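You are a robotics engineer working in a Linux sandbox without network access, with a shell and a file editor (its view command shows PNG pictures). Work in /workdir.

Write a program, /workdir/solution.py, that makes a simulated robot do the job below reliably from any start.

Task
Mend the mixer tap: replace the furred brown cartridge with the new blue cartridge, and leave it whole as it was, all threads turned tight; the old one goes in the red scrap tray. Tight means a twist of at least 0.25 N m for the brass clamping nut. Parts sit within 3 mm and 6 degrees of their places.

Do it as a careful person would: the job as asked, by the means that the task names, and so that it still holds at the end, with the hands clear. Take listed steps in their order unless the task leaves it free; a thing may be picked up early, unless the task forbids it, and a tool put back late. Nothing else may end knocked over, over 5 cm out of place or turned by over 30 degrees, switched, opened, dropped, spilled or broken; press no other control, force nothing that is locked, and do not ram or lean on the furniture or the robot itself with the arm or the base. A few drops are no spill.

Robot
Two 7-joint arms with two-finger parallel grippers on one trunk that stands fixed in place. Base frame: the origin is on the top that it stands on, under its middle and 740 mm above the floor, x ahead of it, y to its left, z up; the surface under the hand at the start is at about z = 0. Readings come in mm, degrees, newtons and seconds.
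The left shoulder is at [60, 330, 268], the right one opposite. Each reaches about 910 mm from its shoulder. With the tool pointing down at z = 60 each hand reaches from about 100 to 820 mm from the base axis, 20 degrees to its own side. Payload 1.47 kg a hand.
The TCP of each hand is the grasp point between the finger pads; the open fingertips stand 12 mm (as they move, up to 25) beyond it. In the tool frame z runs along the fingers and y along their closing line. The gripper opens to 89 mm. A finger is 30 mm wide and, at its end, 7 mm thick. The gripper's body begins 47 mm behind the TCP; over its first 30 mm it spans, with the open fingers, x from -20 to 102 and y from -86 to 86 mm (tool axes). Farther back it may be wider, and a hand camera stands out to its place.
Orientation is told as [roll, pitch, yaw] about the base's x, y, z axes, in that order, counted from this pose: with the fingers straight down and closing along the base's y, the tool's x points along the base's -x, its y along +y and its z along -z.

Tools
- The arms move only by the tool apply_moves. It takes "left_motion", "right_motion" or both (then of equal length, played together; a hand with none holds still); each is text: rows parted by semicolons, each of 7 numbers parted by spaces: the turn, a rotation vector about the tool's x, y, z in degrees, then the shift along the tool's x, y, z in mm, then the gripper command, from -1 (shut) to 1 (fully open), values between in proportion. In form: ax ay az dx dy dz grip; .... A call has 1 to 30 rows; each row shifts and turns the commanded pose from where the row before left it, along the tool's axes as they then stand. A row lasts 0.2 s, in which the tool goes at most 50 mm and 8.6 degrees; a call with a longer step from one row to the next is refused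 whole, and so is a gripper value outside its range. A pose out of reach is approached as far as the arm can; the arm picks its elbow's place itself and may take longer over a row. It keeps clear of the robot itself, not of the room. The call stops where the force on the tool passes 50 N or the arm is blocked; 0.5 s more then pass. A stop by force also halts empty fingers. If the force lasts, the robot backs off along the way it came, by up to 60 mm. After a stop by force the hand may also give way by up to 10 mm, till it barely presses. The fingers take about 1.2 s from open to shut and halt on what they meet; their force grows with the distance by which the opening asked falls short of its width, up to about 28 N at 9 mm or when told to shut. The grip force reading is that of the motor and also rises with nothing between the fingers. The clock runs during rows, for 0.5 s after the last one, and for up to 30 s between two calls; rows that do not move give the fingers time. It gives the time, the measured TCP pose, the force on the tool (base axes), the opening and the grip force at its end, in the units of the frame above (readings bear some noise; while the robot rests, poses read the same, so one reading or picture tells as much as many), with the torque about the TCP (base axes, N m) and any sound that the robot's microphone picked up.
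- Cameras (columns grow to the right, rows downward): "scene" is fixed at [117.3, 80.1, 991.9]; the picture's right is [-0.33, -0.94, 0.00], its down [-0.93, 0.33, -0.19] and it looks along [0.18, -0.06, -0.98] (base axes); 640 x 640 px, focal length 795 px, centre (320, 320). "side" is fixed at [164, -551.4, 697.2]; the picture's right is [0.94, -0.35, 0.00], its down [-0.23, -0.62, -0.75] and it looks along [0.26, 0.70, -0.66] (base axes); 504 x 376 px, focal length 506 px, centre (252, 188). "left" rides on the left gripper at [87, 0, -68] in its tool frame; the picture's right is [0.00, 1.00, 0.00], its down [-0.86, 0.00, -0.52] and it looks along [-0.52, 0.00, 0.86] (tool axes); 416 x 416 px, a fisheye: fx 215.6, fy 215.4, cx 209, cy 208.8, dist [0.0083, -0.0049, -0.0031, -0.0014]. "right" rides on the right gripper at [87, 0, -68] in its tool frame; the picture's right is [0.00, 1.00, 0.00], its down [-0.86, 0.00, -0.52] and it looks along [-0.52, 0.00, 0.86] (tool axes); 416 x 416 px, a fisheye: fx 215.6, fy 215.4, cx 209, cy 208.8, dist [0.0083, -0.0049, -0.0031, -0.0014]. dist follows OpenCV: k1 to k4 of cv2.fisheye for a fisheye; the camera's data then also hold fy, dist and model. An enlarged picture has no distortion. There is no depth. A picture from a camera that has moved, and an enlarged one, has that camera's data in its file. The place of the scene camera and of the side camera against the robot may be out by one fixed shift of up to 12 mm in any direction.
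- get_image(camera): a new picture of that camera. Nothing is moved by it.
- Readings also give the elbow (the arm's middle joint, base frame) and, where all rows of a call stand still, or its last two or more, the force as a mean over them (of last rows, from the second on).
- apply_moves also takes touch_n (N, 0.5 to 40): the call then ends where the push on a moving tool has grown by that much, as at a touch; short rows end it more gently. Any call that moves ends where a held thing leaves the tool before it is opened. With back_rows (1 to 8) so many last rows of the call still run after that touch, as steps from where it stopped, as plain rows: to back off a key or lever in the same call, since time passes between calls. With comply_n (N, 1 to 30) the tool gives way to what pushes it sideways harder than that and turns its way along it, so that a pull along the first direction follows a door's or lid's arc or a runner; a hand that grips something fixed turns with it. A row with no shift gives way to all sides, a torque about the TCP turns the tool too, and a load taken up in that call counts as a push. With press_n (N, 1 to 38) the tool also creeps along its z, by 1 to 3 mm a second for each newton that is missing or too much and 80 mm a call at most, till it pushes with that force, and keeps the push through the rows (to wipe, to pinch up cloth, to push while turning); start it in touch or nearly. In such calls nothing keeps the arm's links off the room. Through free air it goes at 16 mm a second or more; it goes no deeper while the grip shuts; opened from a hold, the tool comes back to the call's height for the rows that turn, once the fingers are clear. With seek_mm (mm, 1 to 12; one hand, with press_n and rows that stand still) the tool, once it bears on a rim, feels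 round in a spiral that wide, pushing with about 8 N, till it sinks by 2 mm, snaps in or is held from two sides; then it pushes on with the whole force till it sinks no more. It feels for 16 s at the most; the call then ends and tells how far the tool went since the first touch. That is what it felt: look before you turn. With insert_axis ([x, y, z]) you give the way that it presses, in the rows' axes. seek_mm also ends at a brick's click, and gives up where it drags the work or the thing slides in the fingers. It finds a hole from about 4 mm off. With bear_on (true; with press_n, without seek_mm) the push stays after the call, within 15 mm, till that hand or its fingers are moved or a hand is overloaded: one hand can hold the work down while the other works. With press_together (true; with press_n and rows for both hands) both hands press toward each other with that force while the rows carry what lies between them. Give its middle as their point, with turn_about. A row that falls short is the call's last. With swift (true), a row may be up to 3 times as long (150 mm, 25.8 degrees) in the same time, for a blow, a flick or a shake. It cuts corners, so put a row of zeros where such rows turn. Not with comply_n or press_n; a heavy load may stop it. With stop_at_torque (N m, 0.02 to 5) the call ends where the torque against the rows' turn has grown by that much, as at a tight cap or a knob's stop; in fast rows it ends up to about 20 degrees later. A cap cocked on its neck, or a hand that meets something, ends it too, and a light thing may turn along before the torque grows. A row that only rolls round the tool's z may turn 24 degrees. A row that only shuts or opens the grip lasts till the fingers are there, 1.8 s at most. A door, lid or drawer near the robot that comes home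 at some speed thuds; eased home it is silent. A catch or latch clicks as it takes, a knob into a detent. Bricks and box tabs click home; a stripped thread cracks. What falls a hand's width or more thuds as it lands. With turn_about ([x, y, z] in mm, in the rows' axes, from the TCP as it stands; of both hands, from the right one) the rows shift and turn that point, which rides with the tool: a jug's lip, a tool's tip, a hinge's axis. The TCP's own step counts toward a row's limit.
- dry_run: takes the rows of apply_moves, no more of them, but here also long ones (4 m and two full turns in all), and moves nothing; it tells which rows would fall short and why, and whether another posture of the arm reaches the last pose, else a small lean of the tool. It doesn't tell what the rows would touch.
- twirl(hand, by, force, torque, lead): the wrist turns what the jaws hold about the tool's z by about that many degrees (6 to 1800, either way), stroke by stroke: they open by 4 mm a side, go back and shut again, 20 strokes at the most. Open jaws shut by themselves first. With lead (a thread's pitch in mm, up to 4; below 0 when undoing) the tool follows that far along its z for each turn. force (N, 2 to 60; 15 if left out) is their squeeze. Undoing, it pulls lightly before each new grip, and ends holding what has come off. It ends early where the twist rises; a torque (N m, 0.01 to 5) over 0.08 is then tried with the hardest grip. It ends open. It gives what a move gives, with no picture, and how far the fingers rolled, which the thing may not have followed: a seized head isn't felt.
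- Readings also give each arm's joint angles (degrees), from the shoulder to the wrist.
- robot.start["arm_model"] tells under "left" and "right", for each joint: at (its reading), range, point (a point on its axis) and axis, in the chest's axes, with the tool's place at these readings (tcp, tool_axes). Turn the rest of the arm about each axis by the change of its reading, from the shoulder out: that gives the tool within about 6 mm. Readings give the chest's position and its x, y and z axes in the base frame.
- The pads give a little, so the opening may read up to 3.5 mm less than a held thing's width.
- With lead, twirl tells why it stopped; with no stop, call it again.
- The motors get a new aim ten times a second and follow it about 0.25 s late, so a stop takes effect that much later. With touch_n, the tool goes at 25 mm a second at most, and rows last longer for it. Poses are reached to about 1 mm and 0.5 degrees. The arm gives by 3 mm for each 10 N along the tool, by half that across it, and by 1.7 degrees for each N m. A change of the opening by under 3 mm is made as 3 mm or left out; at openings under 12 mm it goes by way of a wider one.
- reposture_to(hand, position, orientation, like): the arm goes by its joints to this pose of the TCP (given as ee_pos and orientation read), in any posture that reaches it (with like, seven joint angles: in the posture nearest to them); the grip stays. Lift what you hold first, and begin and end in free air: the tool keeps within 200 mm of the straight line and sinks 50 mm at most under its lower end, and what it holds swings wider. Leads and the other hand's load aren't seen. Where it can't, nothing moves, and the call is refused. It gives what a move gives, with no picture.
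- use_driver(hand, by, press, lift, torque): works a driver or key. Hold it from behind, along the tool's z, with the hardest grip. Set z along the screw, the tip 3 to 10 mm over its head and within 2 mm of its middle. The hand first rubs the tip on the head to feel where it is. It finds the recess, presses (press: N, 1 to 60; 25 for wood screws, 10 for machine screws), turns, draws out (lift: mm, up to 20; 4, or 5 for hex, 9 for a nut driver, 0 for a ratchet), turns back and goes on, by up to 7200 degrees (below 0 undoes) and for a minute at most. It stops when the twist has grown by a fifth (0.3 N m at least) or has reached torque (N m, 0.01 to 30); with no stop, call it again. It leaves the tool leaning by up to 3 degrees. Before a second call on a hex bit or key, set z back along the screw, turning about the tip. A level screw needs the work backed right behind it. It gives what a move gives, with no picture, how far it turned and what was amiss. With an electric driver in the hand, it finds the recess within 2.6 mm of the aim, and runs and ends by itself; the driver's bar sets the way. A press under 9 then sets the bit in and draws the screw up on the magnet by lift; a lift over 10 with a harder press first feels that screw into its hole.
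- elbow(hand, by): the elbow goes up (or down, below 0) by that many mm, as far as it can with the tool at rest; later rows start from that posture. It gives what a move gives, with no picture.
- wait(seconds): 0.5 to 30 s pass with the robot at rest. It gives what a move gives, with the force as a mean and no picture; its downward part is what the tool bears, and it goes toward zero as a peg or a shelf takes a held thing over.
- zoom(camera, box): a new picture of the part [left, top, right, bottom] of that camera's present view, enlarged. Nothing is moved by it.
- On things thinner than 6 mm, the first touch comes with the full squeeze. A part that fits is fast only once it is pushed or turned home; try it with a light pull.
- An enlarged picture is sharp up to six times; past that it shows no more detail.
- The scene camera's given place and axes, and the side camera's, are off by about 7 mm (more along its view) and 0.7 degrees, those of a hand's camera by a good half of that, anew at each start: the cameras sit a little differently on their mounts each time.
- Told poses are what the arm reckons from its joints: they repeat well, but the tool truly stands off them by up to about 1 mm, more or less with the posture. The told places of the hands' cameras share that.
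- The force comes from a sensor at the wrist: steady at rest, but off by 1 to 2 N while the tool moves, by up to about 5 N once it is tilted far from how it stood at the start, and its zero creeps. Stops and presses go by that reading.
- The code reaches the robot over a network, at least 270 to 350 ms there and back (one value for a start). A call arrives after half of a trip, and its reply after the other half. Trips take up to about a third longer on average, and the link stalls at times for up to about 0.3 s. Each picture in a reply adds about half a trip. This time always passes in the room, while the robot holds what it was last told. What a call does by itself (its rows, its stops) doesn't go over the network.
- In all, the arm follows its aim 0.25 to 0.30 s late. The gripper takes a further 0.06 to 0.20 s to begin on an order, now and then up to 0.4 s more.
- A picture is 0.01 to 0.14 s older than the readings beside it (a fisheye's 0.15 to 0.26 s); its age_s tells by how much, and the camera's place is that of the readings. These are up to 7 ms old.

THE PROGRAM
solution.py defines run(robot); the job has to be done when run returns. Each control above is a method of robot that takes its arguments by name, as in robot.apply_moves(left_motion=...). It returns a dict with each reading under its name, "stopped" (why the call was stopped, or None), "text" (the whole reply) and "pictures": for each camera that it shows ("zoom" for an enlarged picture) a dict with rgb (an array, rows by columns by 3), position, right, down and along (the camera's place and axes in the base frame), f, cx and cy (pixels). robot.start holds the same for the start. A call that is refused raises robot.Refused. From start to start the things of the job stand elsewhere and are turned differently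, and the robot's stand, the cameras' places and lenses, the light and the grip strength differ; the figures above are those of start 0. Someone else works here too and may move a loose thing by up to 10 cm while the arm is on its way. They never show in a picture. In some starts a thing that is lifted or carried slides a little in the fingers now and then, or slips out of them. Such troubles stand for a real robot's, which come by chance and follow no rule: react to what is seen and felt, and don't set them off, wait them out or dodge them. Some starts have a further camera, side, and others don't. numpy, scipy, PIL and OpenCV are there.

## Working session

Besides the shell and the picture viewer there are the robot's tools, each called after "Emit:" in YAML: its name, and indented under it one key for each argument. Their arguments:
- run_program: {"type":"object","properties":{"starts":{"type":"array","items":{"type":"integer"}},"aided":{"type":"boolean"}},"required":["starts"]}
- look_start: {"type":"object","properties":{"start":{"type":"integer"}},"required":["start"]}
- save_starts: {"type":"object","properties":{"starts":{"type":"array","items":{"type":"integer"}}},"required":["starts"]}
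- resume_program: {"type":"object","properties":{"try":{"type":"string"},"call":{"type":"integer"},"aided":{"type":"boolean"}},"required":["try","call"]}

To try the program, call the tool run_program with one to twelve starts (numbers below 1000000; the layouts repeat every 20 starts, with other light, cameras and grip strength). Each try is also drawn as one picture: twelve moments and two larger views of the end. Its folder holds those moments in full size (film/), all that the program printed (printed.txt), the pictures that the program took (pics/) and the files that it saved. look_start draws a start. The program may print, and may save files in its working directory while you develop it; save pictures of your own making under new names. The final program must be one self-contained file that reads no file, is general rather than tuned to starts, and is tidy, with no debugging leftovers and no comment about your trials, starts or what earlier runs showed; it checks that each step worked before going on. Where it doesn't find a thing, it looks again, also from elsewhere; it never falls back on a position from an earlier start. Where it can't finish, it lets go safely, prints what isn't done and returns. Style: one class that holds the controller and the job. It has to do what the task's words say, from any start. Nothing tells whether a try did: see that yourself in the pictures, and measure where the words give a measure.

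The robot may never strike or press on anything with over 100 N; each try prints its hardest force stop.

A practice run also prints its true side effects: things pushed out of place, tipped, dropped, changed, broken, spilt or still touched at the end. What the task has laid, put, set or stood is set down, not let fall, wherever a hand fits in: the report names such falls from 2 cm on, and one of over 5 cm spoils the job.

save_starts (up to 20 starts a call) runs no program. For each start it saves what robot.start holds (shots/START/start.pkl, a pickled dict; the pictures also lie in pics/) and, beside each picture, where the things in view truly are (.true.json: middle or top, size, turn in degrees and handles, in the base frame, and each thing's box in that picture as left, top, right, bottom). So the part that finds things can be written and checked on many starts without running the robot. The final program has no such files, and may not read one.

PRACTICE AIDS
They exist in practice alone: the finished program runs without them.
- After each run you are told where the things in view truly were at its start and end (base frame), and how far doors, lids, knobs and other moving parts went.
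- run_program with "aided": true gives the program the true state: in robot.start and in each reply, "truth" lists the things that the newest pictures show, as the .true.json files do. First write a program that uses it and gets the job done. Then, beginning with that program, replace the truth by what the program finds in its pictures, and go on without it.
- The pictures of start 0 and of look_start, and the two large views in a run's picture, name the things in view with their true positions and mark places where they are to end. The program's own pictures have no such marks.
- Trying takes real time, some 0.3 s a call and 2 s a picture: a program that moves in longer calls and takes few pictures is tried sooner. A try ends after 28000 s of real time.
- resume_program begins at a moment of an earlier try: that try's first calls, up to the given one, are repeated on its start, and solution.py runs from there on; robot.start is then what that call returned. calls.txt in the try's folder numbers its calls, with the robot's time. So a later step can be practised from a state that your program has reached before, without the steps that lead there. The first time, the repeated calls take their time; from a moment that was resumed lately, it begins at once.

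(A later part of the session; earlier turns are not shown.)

```bash
cd /workdir && ls && cat aid2.py && grep -l MOVED runs/016_*/printed.txt; ls runs
```

```text
aid1.py
aid2.py
base.py
e1.py
e10.py
e11.py
e12.py
e2.py
e3.py
e4.py
e5.py
e6.py
e7.py
e8.py
e9.py
mk.sh
pics
runs
shots
solution.py
start0
tools_mont.py
v
import numpy as np, cv2, pickle, math
from scipy.spatial.transform import Rotation as Rot
R0 = np.diag([-1.0, 1.0, -1.0])
def ori2R(o): return Rot.from_euler('xyz', o, degrees=True).as_matrix() @ R0
def tip(g): return float(np.interp(g, [0,12,20,30,40,50,60,75,89], [25.0,25.6,25.7,25.3,24.6,23.3,21.4,17.5,12.3]))
def proj(pic, P):
    P = np.asarray(P, float) - np.asarray(pic['position'])
    x, y, z = P @ np.asarray(pic['right']), P @ np.asarray(pic['down']), P @ np.asarray(pic['along'])
    r = np.hypot(x, y); th = np.arctan2(r, z); k = pic['dist']
    td = th*(1+k[0]*th**2+k[1]*th**4+k[2]*th**6+k[3]*th**8); sc = td/np.maximum(r, 1e-9)
    return np.stack([pic['cx']+pic['f']*x*sc, pic['cy']+pic['fy']*y*sc], -1)
class Lost(Exception): pass
# name: width, seat bottom z, tip height over bottom, height, press
PARTS=dict(cap=(19,162,2.5,14,18),lever=(41.5,137,4,31,28),ring=(36,123,2,12,3),dome=(55,82,16,41,24),nut=(42.5,86,6,29,4),brown=(21,74,42,78,5),blue=(21,74,42,78,5))
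KEY=dict(cap='lever cap',lever='tap lever',ring='ring',dome='dome',nut='nut',brown='brown',blue='blue',tray='tray')
class A:
    def __init__(s, robot):
        s.r=robot; s.last=robot.start; s.log=[]; s.shots=[]; s.truth={}; s.note(robot.start,'start',{})
        s.p=np.array(s.last['left_ee_pos']); s.o=np.array(s.last['left_orientation']); s.g=1.0; s.held=None
        s.cam0=robot.start['pictures']['left']; s.p0=s.p.copy(); s.R0=ori2R(s.o)
    def note(s,r,name,k):
        for t in r.get('truth',[]):
            if 'centre' in t:
                for n,key in KEY.items():
                    if key in t['name']: s.truth[n]=t
        s.log.append((name,k,{a:v for a,v in r.items() if a!='pictures'}))
    def call(s,name,**k):
        r=getattr(s.r,name)(**k); s.note(r,name,k)
        if 'left_ee_pos' in r: s.last=r
        return r
    def show(s,tag):
        l=s.last; x=''
        if s.held:
            t=s.truth[s.held]; d=ori2R(l['left_orientation']).T@(np.array(t['centre'])-l['left_ee_pos'])
            x='inhand %s yaw %.0f tilt %s'%(np.round(d,1),(t['yaw']-l['left_orientation'][2]+180)%360-180,t['tilt'])
        print(len(s.log)-1,tag,'t',l['t'],l['left_ee_pos'],l['left_orientation'],'F',l['left_force'],'Tz',l['left_ft_torque'][2],'gap',l['left_finger_gap'],(l['stopped'] or '')[:130],[x for x in l['text'].split('\n') if x.startswith('heard')] or '',x)
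    def path(s,*legs,**k):
        rows=[]; p,o=s.p.copy(),s.o.copy()
        for leg in legs:
            if leg[0]=='grip': s.g=float(np.clip(leg[1]/44.5-1,-1,1)); rows.append([0]*6+[s.g]); continue
            if leg[0]=='set': s.g=float(np.clip(leg[1]/44.5-1,-1,1)); continue
            q,oo,step=leg; q=np.array(q,float); oo=o if oo is None else np.array(oo if np.ndim(oo) else [0,0,oo],float)
            n=max(1,int(np.ceil(max(np.linalg.norm(q-p)/step,np.linalg.norm(oo-o)/8.3))))
            for i in range(n):
                Ra=ori2R(o+(oo-o)*i/n); Rb=ori2R(o+(oo-o)*(i+1)/n)
                rows.append([*Rot.from_matrix(Ra.T@Rb).as_rotvec(degrees=True),*(Ra.T@(q-p)/n),s.g])
            p,o=q,oo
        s.p,s.o=p,o
        return s.send(rows,**k)
    def send(s,rows,**k):
        o_before=getattr(s,'yaw_seen',0)
        for i in range(0,len(rows),30):
            r=s.call('apply_moves',left_motion='; '.join(' '.join('%.4f'%v for v in row) for row in rows[i:i+30]),**k)
            last=i+30>=len(rows) or r['stopped']
            if 'out of reach' in r['text']: print('REACH',[l for l in r['text'].split('\n') if 'reach' in l])
            if last:
                m=np.array(r['left_ee_pos']); mo=np.array(r['left_orientation']); mo[2]=s.o[2]+(mo[2]-s.o[2]+180)%360-180
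                if r['stopped'] and abs(mo[2]-s.o[2])>5: mo[2]=o_before+(mo[2]-o_before+ (330 if s.o[2]<o_before else 30))%360-(330 if s.o[2]<o_before else 30)
                e=m-s.p
                if r['stopped'] or 'press_n' in k: s.p[2]=m[2]; e[2]=0
                if np.abs(r['left_force']).max()<3 or r['stopped']: s.p=s.p+e*np.where(np.abs(e)>1.0,1,0.3)
                eo=mo-s.o; s.o=s.o+eo*np.where(np.abs(eo)>0.8,1,0.2)
                s.yaw_seen=s.o[2]
                break
        return r
    def keep(s,pic,tag):
        n='%03d_%s.png'%(len(s.shots),tag); cv2.imwrite(n,pic['rgb'][...,::-1])
        s.shots.append(dict(file=n,tag=tag,cam={k:v for k,v in pic.items() if k!='rgb'},pos=s.last['left_ee_pos'],ori=s.last['left_orientation'],gap=s.last['left_finger_gap'],truth=dict(s.truth),held=s.held))
    def img(s,tag,cam='left'): s.keep(s.call('get_image',camera=cam)['pictures'][cam],tag)
    def zoom(s,tag,P,rad):
        M=ori2R(s.last['left_orientation'])@s.R0.T; pic=dict(s.cam0)
        pic['position']=s.last['left_ee_pos']+M@(pic['position']-s.p0)
        for k in ('right','down','along'): pic[k]=M@pic[k]
        u=proj(pic,P); h=max(35,215*np.arctan(rad/np.linalg.norm(P-pic['position'])))
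        s.keep(s.call('zoom',camera='left',box=[int(u[0]-h),int(u[1]-h),int(u[0]+h),int(u[1]+h)])['pictures']['zoom'],tag)
    def axis(s,n):
        t=s.truth[n]; k=np.radians(t['yaw']-90); off={'lever':28.6,'blue':1.7,'brown':1.7}.get(n,0)
        return np.array(t['centre'][:2])-off*np.array([np.cos(k),np.sin(k)])
    def check(s,tag):
        s.show(tag)
        if s.last['left_finger_gap']<PARTS[s.held][0]-5 or 'le' in (s.last['stopped'] or '').split('): ')[-1][:0]: raise Lost()
    def inhand(s,tag):
        n=s.held; w,zs,up,H,f=PARTS[n]
        s.zoom(tag,s.p+[0,0,-tip(w)-up+H/2],max(w*0.5+12,H*0.55+3))
    def lift(s,n,yaw=0):
        w,zs,up,H,f=PARTS[n]; z=zs+up+tip(w); T=s.T
        s.path(('set',w+16),([*s.p[:2],max(s.p[2],z+H+10,190)],None,40),([*T,max(z+H+10,190)],yaw,40))
        s.zoom(n+'_seated',np.array([*T,zs+H/2]),max(w*0.5+12,H*0.55+3))
        s.path(([*T,z+6],None,20),([*T,z],None,6),('grip',0)); s.held=n; s.check(n+' grip'); s.inhand(n+'_gripped')
    def pull(s,n):
        w,zs,up,H,f=PARTS[n]; T=s.T; top={'cap':168,'brown':94}.get(n,152)+12+up+tip(w)
        s.path(([*T,s.p[2]+10],None,2),([*T,top],None,12)); s.check(n+' up'); s.inhand(n+'_up')
    def setdown(s,n,P,z0=10,yaw=None):
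        w,zs,up,H,f=PARTS[n]; z=z0+up+tip(w)
        s.path(([*P,s.p[2]],yaw,30)); s.check(n+' over')
        s.path(([*P,z+14],None,30)); s.check(n+' low')
        s.path(([*P,z-8],None,3),touch_n=3); s.check(n+' down'); s.held=None
        s.path(('grip',w+16),([*P,z+H+35],None,30)); s.img(n+'_parked'); print('   parked',s.truth[n]['centre'],s.truth[n]['tilt'])
    def fetch(s,n):
        w,zs,up,H,f=PARTS[n]; z=10+up+tip(w)
        s.path(([*s.p[:2],max(s.p[2],205)],None,40))
        if n=='blue': s.img('find_blue')
        P=s.axis(n)
        for i in range(4):
            t=s.truth[n]; print('   seen',n,t['centre'],t['yaw'],t['tilt'])
            if t['tilt']>20: raise Lost()
            z=t['foot_top_z'][0]+up+tip(w)
            yaw=(t['yaw']+90+15)%360-15
            if n in('cap','ring','dome'): yaw=20
            if n=='nut': yaw=(yaw-10)%60+10
            if yaw>310: yaw-=180
            s.path(('set',w+16),([*P,s.p[2]],yaw,40),([*P,z+H+25],None,40)); s.img(n+'_hover')
            Q=s.axis(n)
            if np.linalg.norm(Q-P)<3: break
            print('   MOVED',n,P,Q); P=Q; s.path(([*s.p[:2],205],None,40))
        s.zoom(n+'_stand',np.array([*P,10+H/2]),max(w*0.5+12,H*0.55+3))
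        s.path(([*P,z+6],None,20),([*P,z],None,6),('grip',0)); print('   at grip',s.truth[n]['centre']); s.held=n; s.check(n+' grip')
        return (s.truth[n]['yaw']-s.o[2])
    def fit(s,n,yaw=0):
        w,zs,up,H,f=PARTS[n]; T=s.T; topz={'cap':168,'blue':94}.get(n,152); top=topz+12+up+tip(w)
        s.path(([*s.p[:2],max(top,200)],None,30)); s.check(n+' lifted')
        s.inhand(n+'_lifted'); s.path(([*T,s.p[2]],yaw,30),([*T,top],None,15)); s.check(n+' over'); s.inhand(n+'_over')
        d=s.axis(n)-T
        if np.linalg.norm(d)>1.6: print('   correct',d); s.path(([*(T-d),top],None,15))
        z=zs+s.p[2]-s.truth[n]['foot_top_z'][0]
        s.path(([*s.p[:2],z-8],None,5),touch_n=4); s.check(n+' touch')
        if n=='nut': return
        s.send([[0]*6+[-1]]*8,press_n=f); s.check(n+' press')
        if s.truth[n]['foot_top_z'][0]>zs+0.6:
            s.send([[0]*6+[-1]]*8,press_n=f,seek_mm=4); s.check(n+' seek')
        s.held=None; s.path(('grip',w+16),([*T,max(z+H+10,190)],None,30))
        s.zoom(n+'_fitted',np.array([*T,zs+H/2]),max(w*0.5+12,H*0.55+3)); print('   fitted',s.truth[n])
    def spin(s,by,dz=0,step=15,**k):
        n=int(np.ceil(abs(by)/step)); s.o=s.o+[0,0,by]; s.p=s.p+[0,0,dz]
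        return s.send([[0,0,-by/n,0,0,-dz/n,s.g]]*n,**k)
    def job(s):
        s.T=T=s.axis('cap')
        rp=np.array(s.last['right_ee_pos']); d=ori2R(s.last['right_orientation']).T@(np.array([250,-420,420])-rp); n=int(np.linalg.norm(d)/45)+1
        s.call('apply_moves',right_motion='; '.join(['0 0 0 %.3f %.3f %.3f 1'%tuple(d/n)]*n))
        s.img('scene',cam='scene')
        if s.last['left_joint angles'][0]<20:
            s.path(([*s.p[:2],420],0,45))
            r=s.call('reposture_to',hand='left',position=[360,260,420],orientation=[0,0,0],like=[65,-42,-30,115,-20,100,-140]); print(r['text'])
            s.p=np.array(r['left_ee_pos']); s.o=np.array(r['left_orientation'])
        s.path(([*s.p[:2],max(s.p[2],340)],0,45),([370,110,340],0,45)); s.show('survey'); s.img('survey')
        C=np.array([*T,172])
        for o,dx,z in (([0,0,0],0,225),([0,0,100],0,225),([0,0,200],0,225),([0,-20,200],0,235),([15,0,100],40,260)):
            s.path(([T[0]+dx,T[1],z],o,45)); s.show('cal'); s.zoom('cal',C,20)
        s.path(([*T,225],0,45))
        park=dict(cap=T+[130,205],lever=T+[130,135],ring=T+[60,205],dome=T+[55,285],nut=T+[130,280])
        for n in ('cap','lever','ring','dome'):
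            s.lift(n); s.pull(n); s.setdown(n,park[n],yaw=0 if n=='lever' else 20)
        s.lift('nut')
        for k in range(4):
            if k: s.path(('grip',62)); s.spin(-300,step=20); s.path(('grip',0))
            else: s.spin(12,step=3); s.show('crack')
            a=288 if k==0 else 300 if k<3 else 240
            s.spin(a,a/240); s.show('undo')
        s.pull('nut'); s.setdown('nut',park['nut'],yaw=30)
        s.lift('brown'); s.pull('brown'); s.path(([*T,200],None,30)); s.img('find_tray')
        for i in range(2):
            P=np.array(s.truth['tray']['centre'][:2]); s.path(([*P,200 if i==0 else 150],90 if P[0]<200 else 0,30)); s.check('over tray'); s.img('tray'); print('   tray',s.truth['tray'])
        s.setdown('brown',np.array(s.truth['tray']['centre'][:2]),z0=s.truth['tray']['centre'][2]-11)
        rel=s.fetch('blue'); y=(-90-rel+90)%360-90; s.fit('blue',y)
        rel=s.fetch('nut'); y=(-90+12-rel-270)%60+270; s.fit('nut',y)
        for k in range(5):
            if k: s.path(('grip',62)); s.spin(300,step=20); s.path(('grip',0))
            r=s.spin(-300,step=12 if k<3 else 7.5,press_n=4,stop_at_torque=0.35); s.show('screw'); print('    ',s.truth['nut'])
            if r['stopped']: break
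        for k in range(3):
            s.spin(-1.5); s.show('tight')
        s.held=None; s.path(('grip',62),([*T,190],None,30)); s.zoom('nut_fitted',np.array([*T,100]),35); print('   fitted',s.truth['nut'])
        for n in ('dome','ring','lever','cap'):
            rel=s.fetch(n); s.fit(n,(-90-rel+90)%360-90 if n=='lever' else 0)
        s.path(([*T,300],None,40))
def run(robot):
    a=A(robot)
    try: a.job()
    except Lost:
        print('LOST',a.held, a.last['text'].split('\n')[-3:]); 
        a.img('lost'); a.call('wait',seconds=1.5); a.held=None
        a.path(([*a.p[:2],340],None,40),('set',89),([370,110,340],0,45)); a.img('survey'); a.img('scene',cam='scene')
        for n,t in a.truth.items(): print(n,t)
    finally:
        pickle.dump((a.log,a.shots),open('log.pkl','wb'))
002_start0
003_start0
004_start0
005_start0
006_start0
007_start0
008_start0
009_start0
010_start0
011_start0
012_start0
013_start0
014_start1
015_start1
015_start2
015_start3
015_start4
016_start10
016_start11
016_start12
016_start13
016_start14
016_start15
016_start2
016_start5
016_start6
016_start7
016_start8
016_start9
```

```bash
cd /workdir && cat base.py tools_mont.py mk.sh; ls runs/016_start9 | head -80; cat shots/0/pics/000_scene.true.json | head -120
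```

```text
import numpy as np, cv2, pickle, math
from scipy.spatial.transform import Rotation as Rot

R0 = np.diag([-1.0, 1.0, -1.0])
def ori2R(o): return Rot.from_euler('xyz', o, degrees=True).as_matrix() @ R0
def R2ori(R): return Rot.from_matrix(R @ R0).as_euler('xyz', degrees=True)

class B:
    def __init__(s, robot):
        s.r = robot; s.last = robot.start; s.n = 0
        s.grip = {h: min(1.0, s.last[h+'_finger_gap']/44.5-1) for h in ('left','right')}
    def pose(s, h): return np.array(s.last[h+'_ee_pos'], float), ori2R(s.last[h+'_orientation'])
    def call(s, name, **k):
        r = getattr(s.r, name)(**k)
        if 'left_ee_pos' in r: s.last = r
        if 'truth' in r: s.truth = r['truth']
        return r
    def show(s, h, tag=''):
        l = s.last
        print(tag, 't', l['t'], 'pos', l[h+'_ee_pos'], 'ori', l[h+'_orientation'], 'F', l[h+'_force'], 'T', l[h+'_ft_torque'], 'gap', l[h+'_finger_gap'], 'ff', l[h+'_finger_force'], 'j7', l[h+'_joint angles'][6], (l['stopped'] or '')[:90], [x for x in l['text'].split('\n') if x.startswith('heard')] or '')
    def rows(s, h, p, R, step=45, astep=8, grip=None):
        p0, Ra = s.pose(h)
        rv = Rot.from_matrix(Ra.T @ R).as_rotvec(degrees=True)
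        n = max(1, int(np.ceil(max(np.linalg.norm(p-p0)/step, np.linalg.norm(rv)/astep))))
        out = []; Rc = Ra
        if grip is not None: s.grip[h] = grip
        for i in range(n):
            d = Rc.T @ ((p-p0)/n)
            out.append(list(rv/n)+list(d)+[s.grip[h]])
            Rc = Rc @ Rot.from_rotvec(rv/n, degrees=True).as_matrix()
        return out
    def send(s, h, rows, **k):
        r = None
        for i in range(0, len(rows), 30):
            r = s.call('apply_moves', **{h+'_motion': '; '.join(' '.join('%.3f' % v for v in row) for row in rows[i:i+30])}, **k)
            if r['stopped']: break
        return r
    def go(s, h, p, ori=None, step=45, astep=8, grip=None, **k):
        R = s.pose(h)[1] if ori is None else (ori2R(ori) if np.ndim(ori) == 1 else ori)
        return s.send(h, s.rows(h, np.array(p, float), R, step, astep, grip), **k)
    def jaws(s, h, gap):
        s.grip[h] = float(np.clip(gap/44.5-1, -1, 1))
        return s.send(h, [[0]*6+[s.grip[h]]])
    def save(s, pic, name):
        cv2.imwrite(name+'.png', pic['rgb'][..., ::-1])
        pickle.dump(pic, open(name+'.pkl', 'wb'))
    def img(s, cam, name=None):
        r = s.call('get_image', camera=cam); pic = r['pictures'][cam]
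        if name: s.save(pic, name)
        return pic
    def zoom(s, cam, box, name=None):
        r = s.call('zoom', camera=cam, box=[int(round(b)) for b in box]); pic = r['pictures']['zoom']
        if name: s.save(pic, name)
        return pic
    def zoomat(s, cam, P, half, name=None):
        pic = s.cam(cam)
        u = proj(pic, P)
        return s.zoom(cam, [u[0]-half, u[1]-half, u[0]+half, u[1]+half], name)
    def cam(s, cam):
        if not hasattr(s,'cams'): s.cams={}
        if cam not in s.cams:
            pic = s.r.start['pictures'].get(cam); src=s.r.start
            if pic is None: pic = s.img(cam); src=s.last
            s.cams[cam]=(pic,src)
        pic,src = s.cams[cam]; pic=dict(pic)
        if cam in ('left', 'right'):
            p0 = np.array(src[cam+'_ee_pos']); Ra = ori2R(src[cam+'_orientation'])
            p, R = s.pose(cam)
            M = R @ Ra.T
            pic['position'] = p + M @ (np.array(pic['position'])-p0)
            for k in ('right', 'down', 'along'): pic[k] = M @ np.array(pic[k])
        return pic

def proj(pic, P):
    P = np.asarray(P, float) - np.asarray(pic['position'])
    x, y, z = P @ np.asarray(pic['right']), P @ np.asarray(pic['down']), P @ np.asarray(pic['along'])
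    if pic.get('model') == 'fisheye':
        r = np.hypot(x, y); th = np.arctan2(r, z); k = pic['dist']
        td = th*(1+k[0]*th**2+k[1]*th**4+k[2]*th**6+k[3]*th**8); sc = td/np.maximum(r, 1e-9)
        return np.stack([pic['cx']+pic['f']*x*sc, pic['cy']+pic['fy']*y*sc], -1)
    return np.stack([pic['cx']+pic['f']*x/z, pic['cy']+pic.get('fy', pic['f'])*y/z], -1)

def tip(g): return float(np.interp(g, [0,12,20,30,40,50,60,75,89], [25.0,25.6,25.7,25.3,24.6,23.3,21.4,17.5,12.3]))
def truth(b, pat=''):
    for t in getattr(b,'truth',[]):
        if pat in t['name'] and 'centre' in t and t['name'].split()[-1] not in ('board','leaflet','towel','t-shirt'): print('    TRUE', t['name'], t['centre'], t.get('size'), 'yaw', t.get('yaw'), 'tilt', t.get('tilt'), t.get('foot_top_z'))
def extra(r):
    return [l for l in r['text'].split('\n') if not l.startswith(('left_','right_','chest','t:'))]

def take(b,h,xy,ztip,w,O,hi=230,open_=16,pulls=4,tag=''):
    b.go(h,[*b.pose(h)[0][:2],hi])
    b.go(h,[*xy,hi],O,grip=min(1,(w+open_)/44.5-1)); b.go(h,[*xy,hi],O)
    b.img(h,tag+'_pre')
    b.go(h,[*xy,ztip+tip(w)+8],O,step=15); b.go(h,[*xy,ztip+tip(w)],O,step=5); b.show(h,tag+' at')
    b.jaws(h,0); b.show(h,tag+' grip')
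    for i in range(pulls):
        r=b.send(h,[[0,0,0,0,0,-1,-1]]*2+[[0,0,0,0,0,0,-1]]*2); b.show(h,'pull'); print(extra(r)[1:])
        if abs(r[h+'_force'][2])>15: return False
    return True
def put(b,h,xy,ztcp,O,w,hi=230):
    b.go(h,[*b.pose(h)[0][:2],hi],step=15)
    b.go(h,[*xy,hi],O); b.go(h,[*xy,ztcp+6],O,step=25)
    r=b.go(h,[*xy,ztcp-6],O,step=1.5,touch_n=3); b.show(h,'put'); print(extra(r)[1:])
    b.jaws(h,min(89,w+16))
    b.go(h,[*xy,ztcp+60],O)
import cv2, numpy as np, sys
def mont(files, cols, size, out, labels=None):
    ims=[]
    for i,f in enumerate(files):
        im=cv2.imread(f) if isinstance(f,str) else f
        if im is None: im=np.zeros((size,size,3),np.uint8)
        s=size/max(im.shape[:2]); im=cv2.resize(im,None,fx=s,fy=s,interpolation=cv2.INTER_AREA if s<1 else cv2.INTER_CUBIC)
        c=np.zeros((size,size,3),np.uint8); c[:im.shape[0],:im.shape[1]]=im[:size,:size]
        lab=labels[i] if labels else (f[-28:] if isinstance(f,str) else str(i))
        cv2.putText(c,lab,(3,14),0,0.45,(0,0,0),3);cv2.putText(c,lab,(3,14),0,0.45,(0,255,255),1)
        ims.append(c)
    while len(ims)%cols: ims.append(np.zeros((size,size,3),np.uint8))
    cv2.imwrite(out,np.vstack([np.hstack(ims[i:i+cols]) for i in range(0,len(ims),cols)]))
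if __name__=='__main__':
    mont(sys.argv[4:],int(sys.argv[2]),int(sys.argv[3]),sys.argv[1])
#!/bin/bash
cat /workdir/base.py "$1" > /workdir/solution.py
000_scene.png
001_survey.png
002_cal.png
003_cal.png
004_cal.png
005_cal.png
006_cal.png
007_cap_seated.png
008_cap_gripped.png
009_cap_up.png
010_cap_parked.png
011_lever_seated.png
012_lever_gripped.png
013_lever_up.png
014_lever_parked.png
015_ring_seated.png
016_ring_gripped.png
017_ring_up.png
018_ring_parked.png
019_dome_seated.png
020_dome_gripped.png
021_dome_up.png
022_dome_parked.png
023_nut_seated.png
024_nut_gripped.png
025_nut_up.png
026_nut_parked.png
027_brown_seated.png
028_brown_gripped.png
029_brown_up.png
030_find_tray.png
031_tray.png
032_tray.png
033_brown_parked.png
034_find_blue.png
035_blue_hover.png
036_blue_stand.png
037_blue_lifted.png
038_blue_over.png
039_blue_fitted.png
040_nut_hover.png
041_nut_stand.png
042_nut_lifted.png
043_nut_over.png
044_nut_fitted.png
045_dome_hover.png
046_dome_stand.png
047_dome_lifted.png
048_dome_over.png
049_dome_fitted.png
050_ring_hover.png
051_ring_stand.png
052_ring_lifted.png
053_ring_over.png
054_ring_fitted.png
055_lever_hover.png
056_lever_stand.png
057_lever_lifted.png
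058_lever_over.png
059_lever_fitted.png
060_cap_hover.png
061_cap_stand.png
062_cap_lifted.png
063_cap_over.png
064_cap_fitted.png
calls.txt
film
film.png
log.pkl
pics
printed.txt
solution.py
{"time_s": 0.0, "things": [{"name": "new blue cartridge", "centre": [232.0, -4.0, 49.0], "size": [30.0, 33.0, 78.0], "yaw": 57.0, "tilt": 0, "foot_top_z": [10.0, 89.0], "box": [330, 330, 355, 360]}, {"name": "yellow limit ring", "centre": [305.0, 135.0, 129.0], "size": [36.0, 36.0, 12.0], "yaw": -90.0, "tilt": 0, "foot_top_z": [123.0, 135.0]}, {"name": "chrome dome cover", "centre": [305.0, 135.0, 102.0], "size": [55.0, 55.0, 40.0], "yaw": -90.0, "tilt": 0, "foot_top_z": [82.0, 123.0], "box": [184, 291, 235, 342]}, {"name": "chrome tap lever", "centre": [276.0, 135.0, 152.0], "size": [42.0, 99.0, 31.0], "yaw": -90.0, "tilt": 0, "foot_top_z": [137.0, 168.0], "box": [184, 288, 234, 378]}, {"name": "black lever cap", "centre": [305.0, 135.0, 169.0], "size": [19.0, 19.0, 14.0], "yaw": -90.0, "tilt": 0, "foot_top_z": [162.0, 176.0], "box": [192, 295, 211, 315]}, {"name": "red scrap tray", "top": [231.0, -95.0, 14.0], "size": [104.0, 84.0], "yaw": 168.0}, {"name": "red scrap tray", "centre": [231.0, -95.0, 25.0], "size": [110.0, 90.0, 30.0], "yaw": 168.0, "tilt": 0, "foot_top_z": [10.0, 40.0], "box": [371, 273, 455, 370]}, {"name": "tap body", "centre": [281.0, 135.0, 52.0], "size": [130.0, 167.0, 84.0], "yaw": -90.0, "tilt": 0, "foot_top_z": [10.0, 94.0], "box": [153, 268, 283, 409]}, {"name": "tap service board", "centre": [340.0, 135.0, 5.0], "size": [660.0, 280.0, 10.0], "yaw": -90.0, "tilt": 0, "foot_top_z": [0.0, 10.0], "box": [0, 161, 491, 497]}, {"name": "tap leaflet", "centre": [605.0, 80.0, 133.0], "size": [420.0, 193.0, 265.0], "yaw": -87.0, "tilt": 0, "foot_top_z": [0.0, 265.0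], "box": [0, 0, 340, 231]}]}
```

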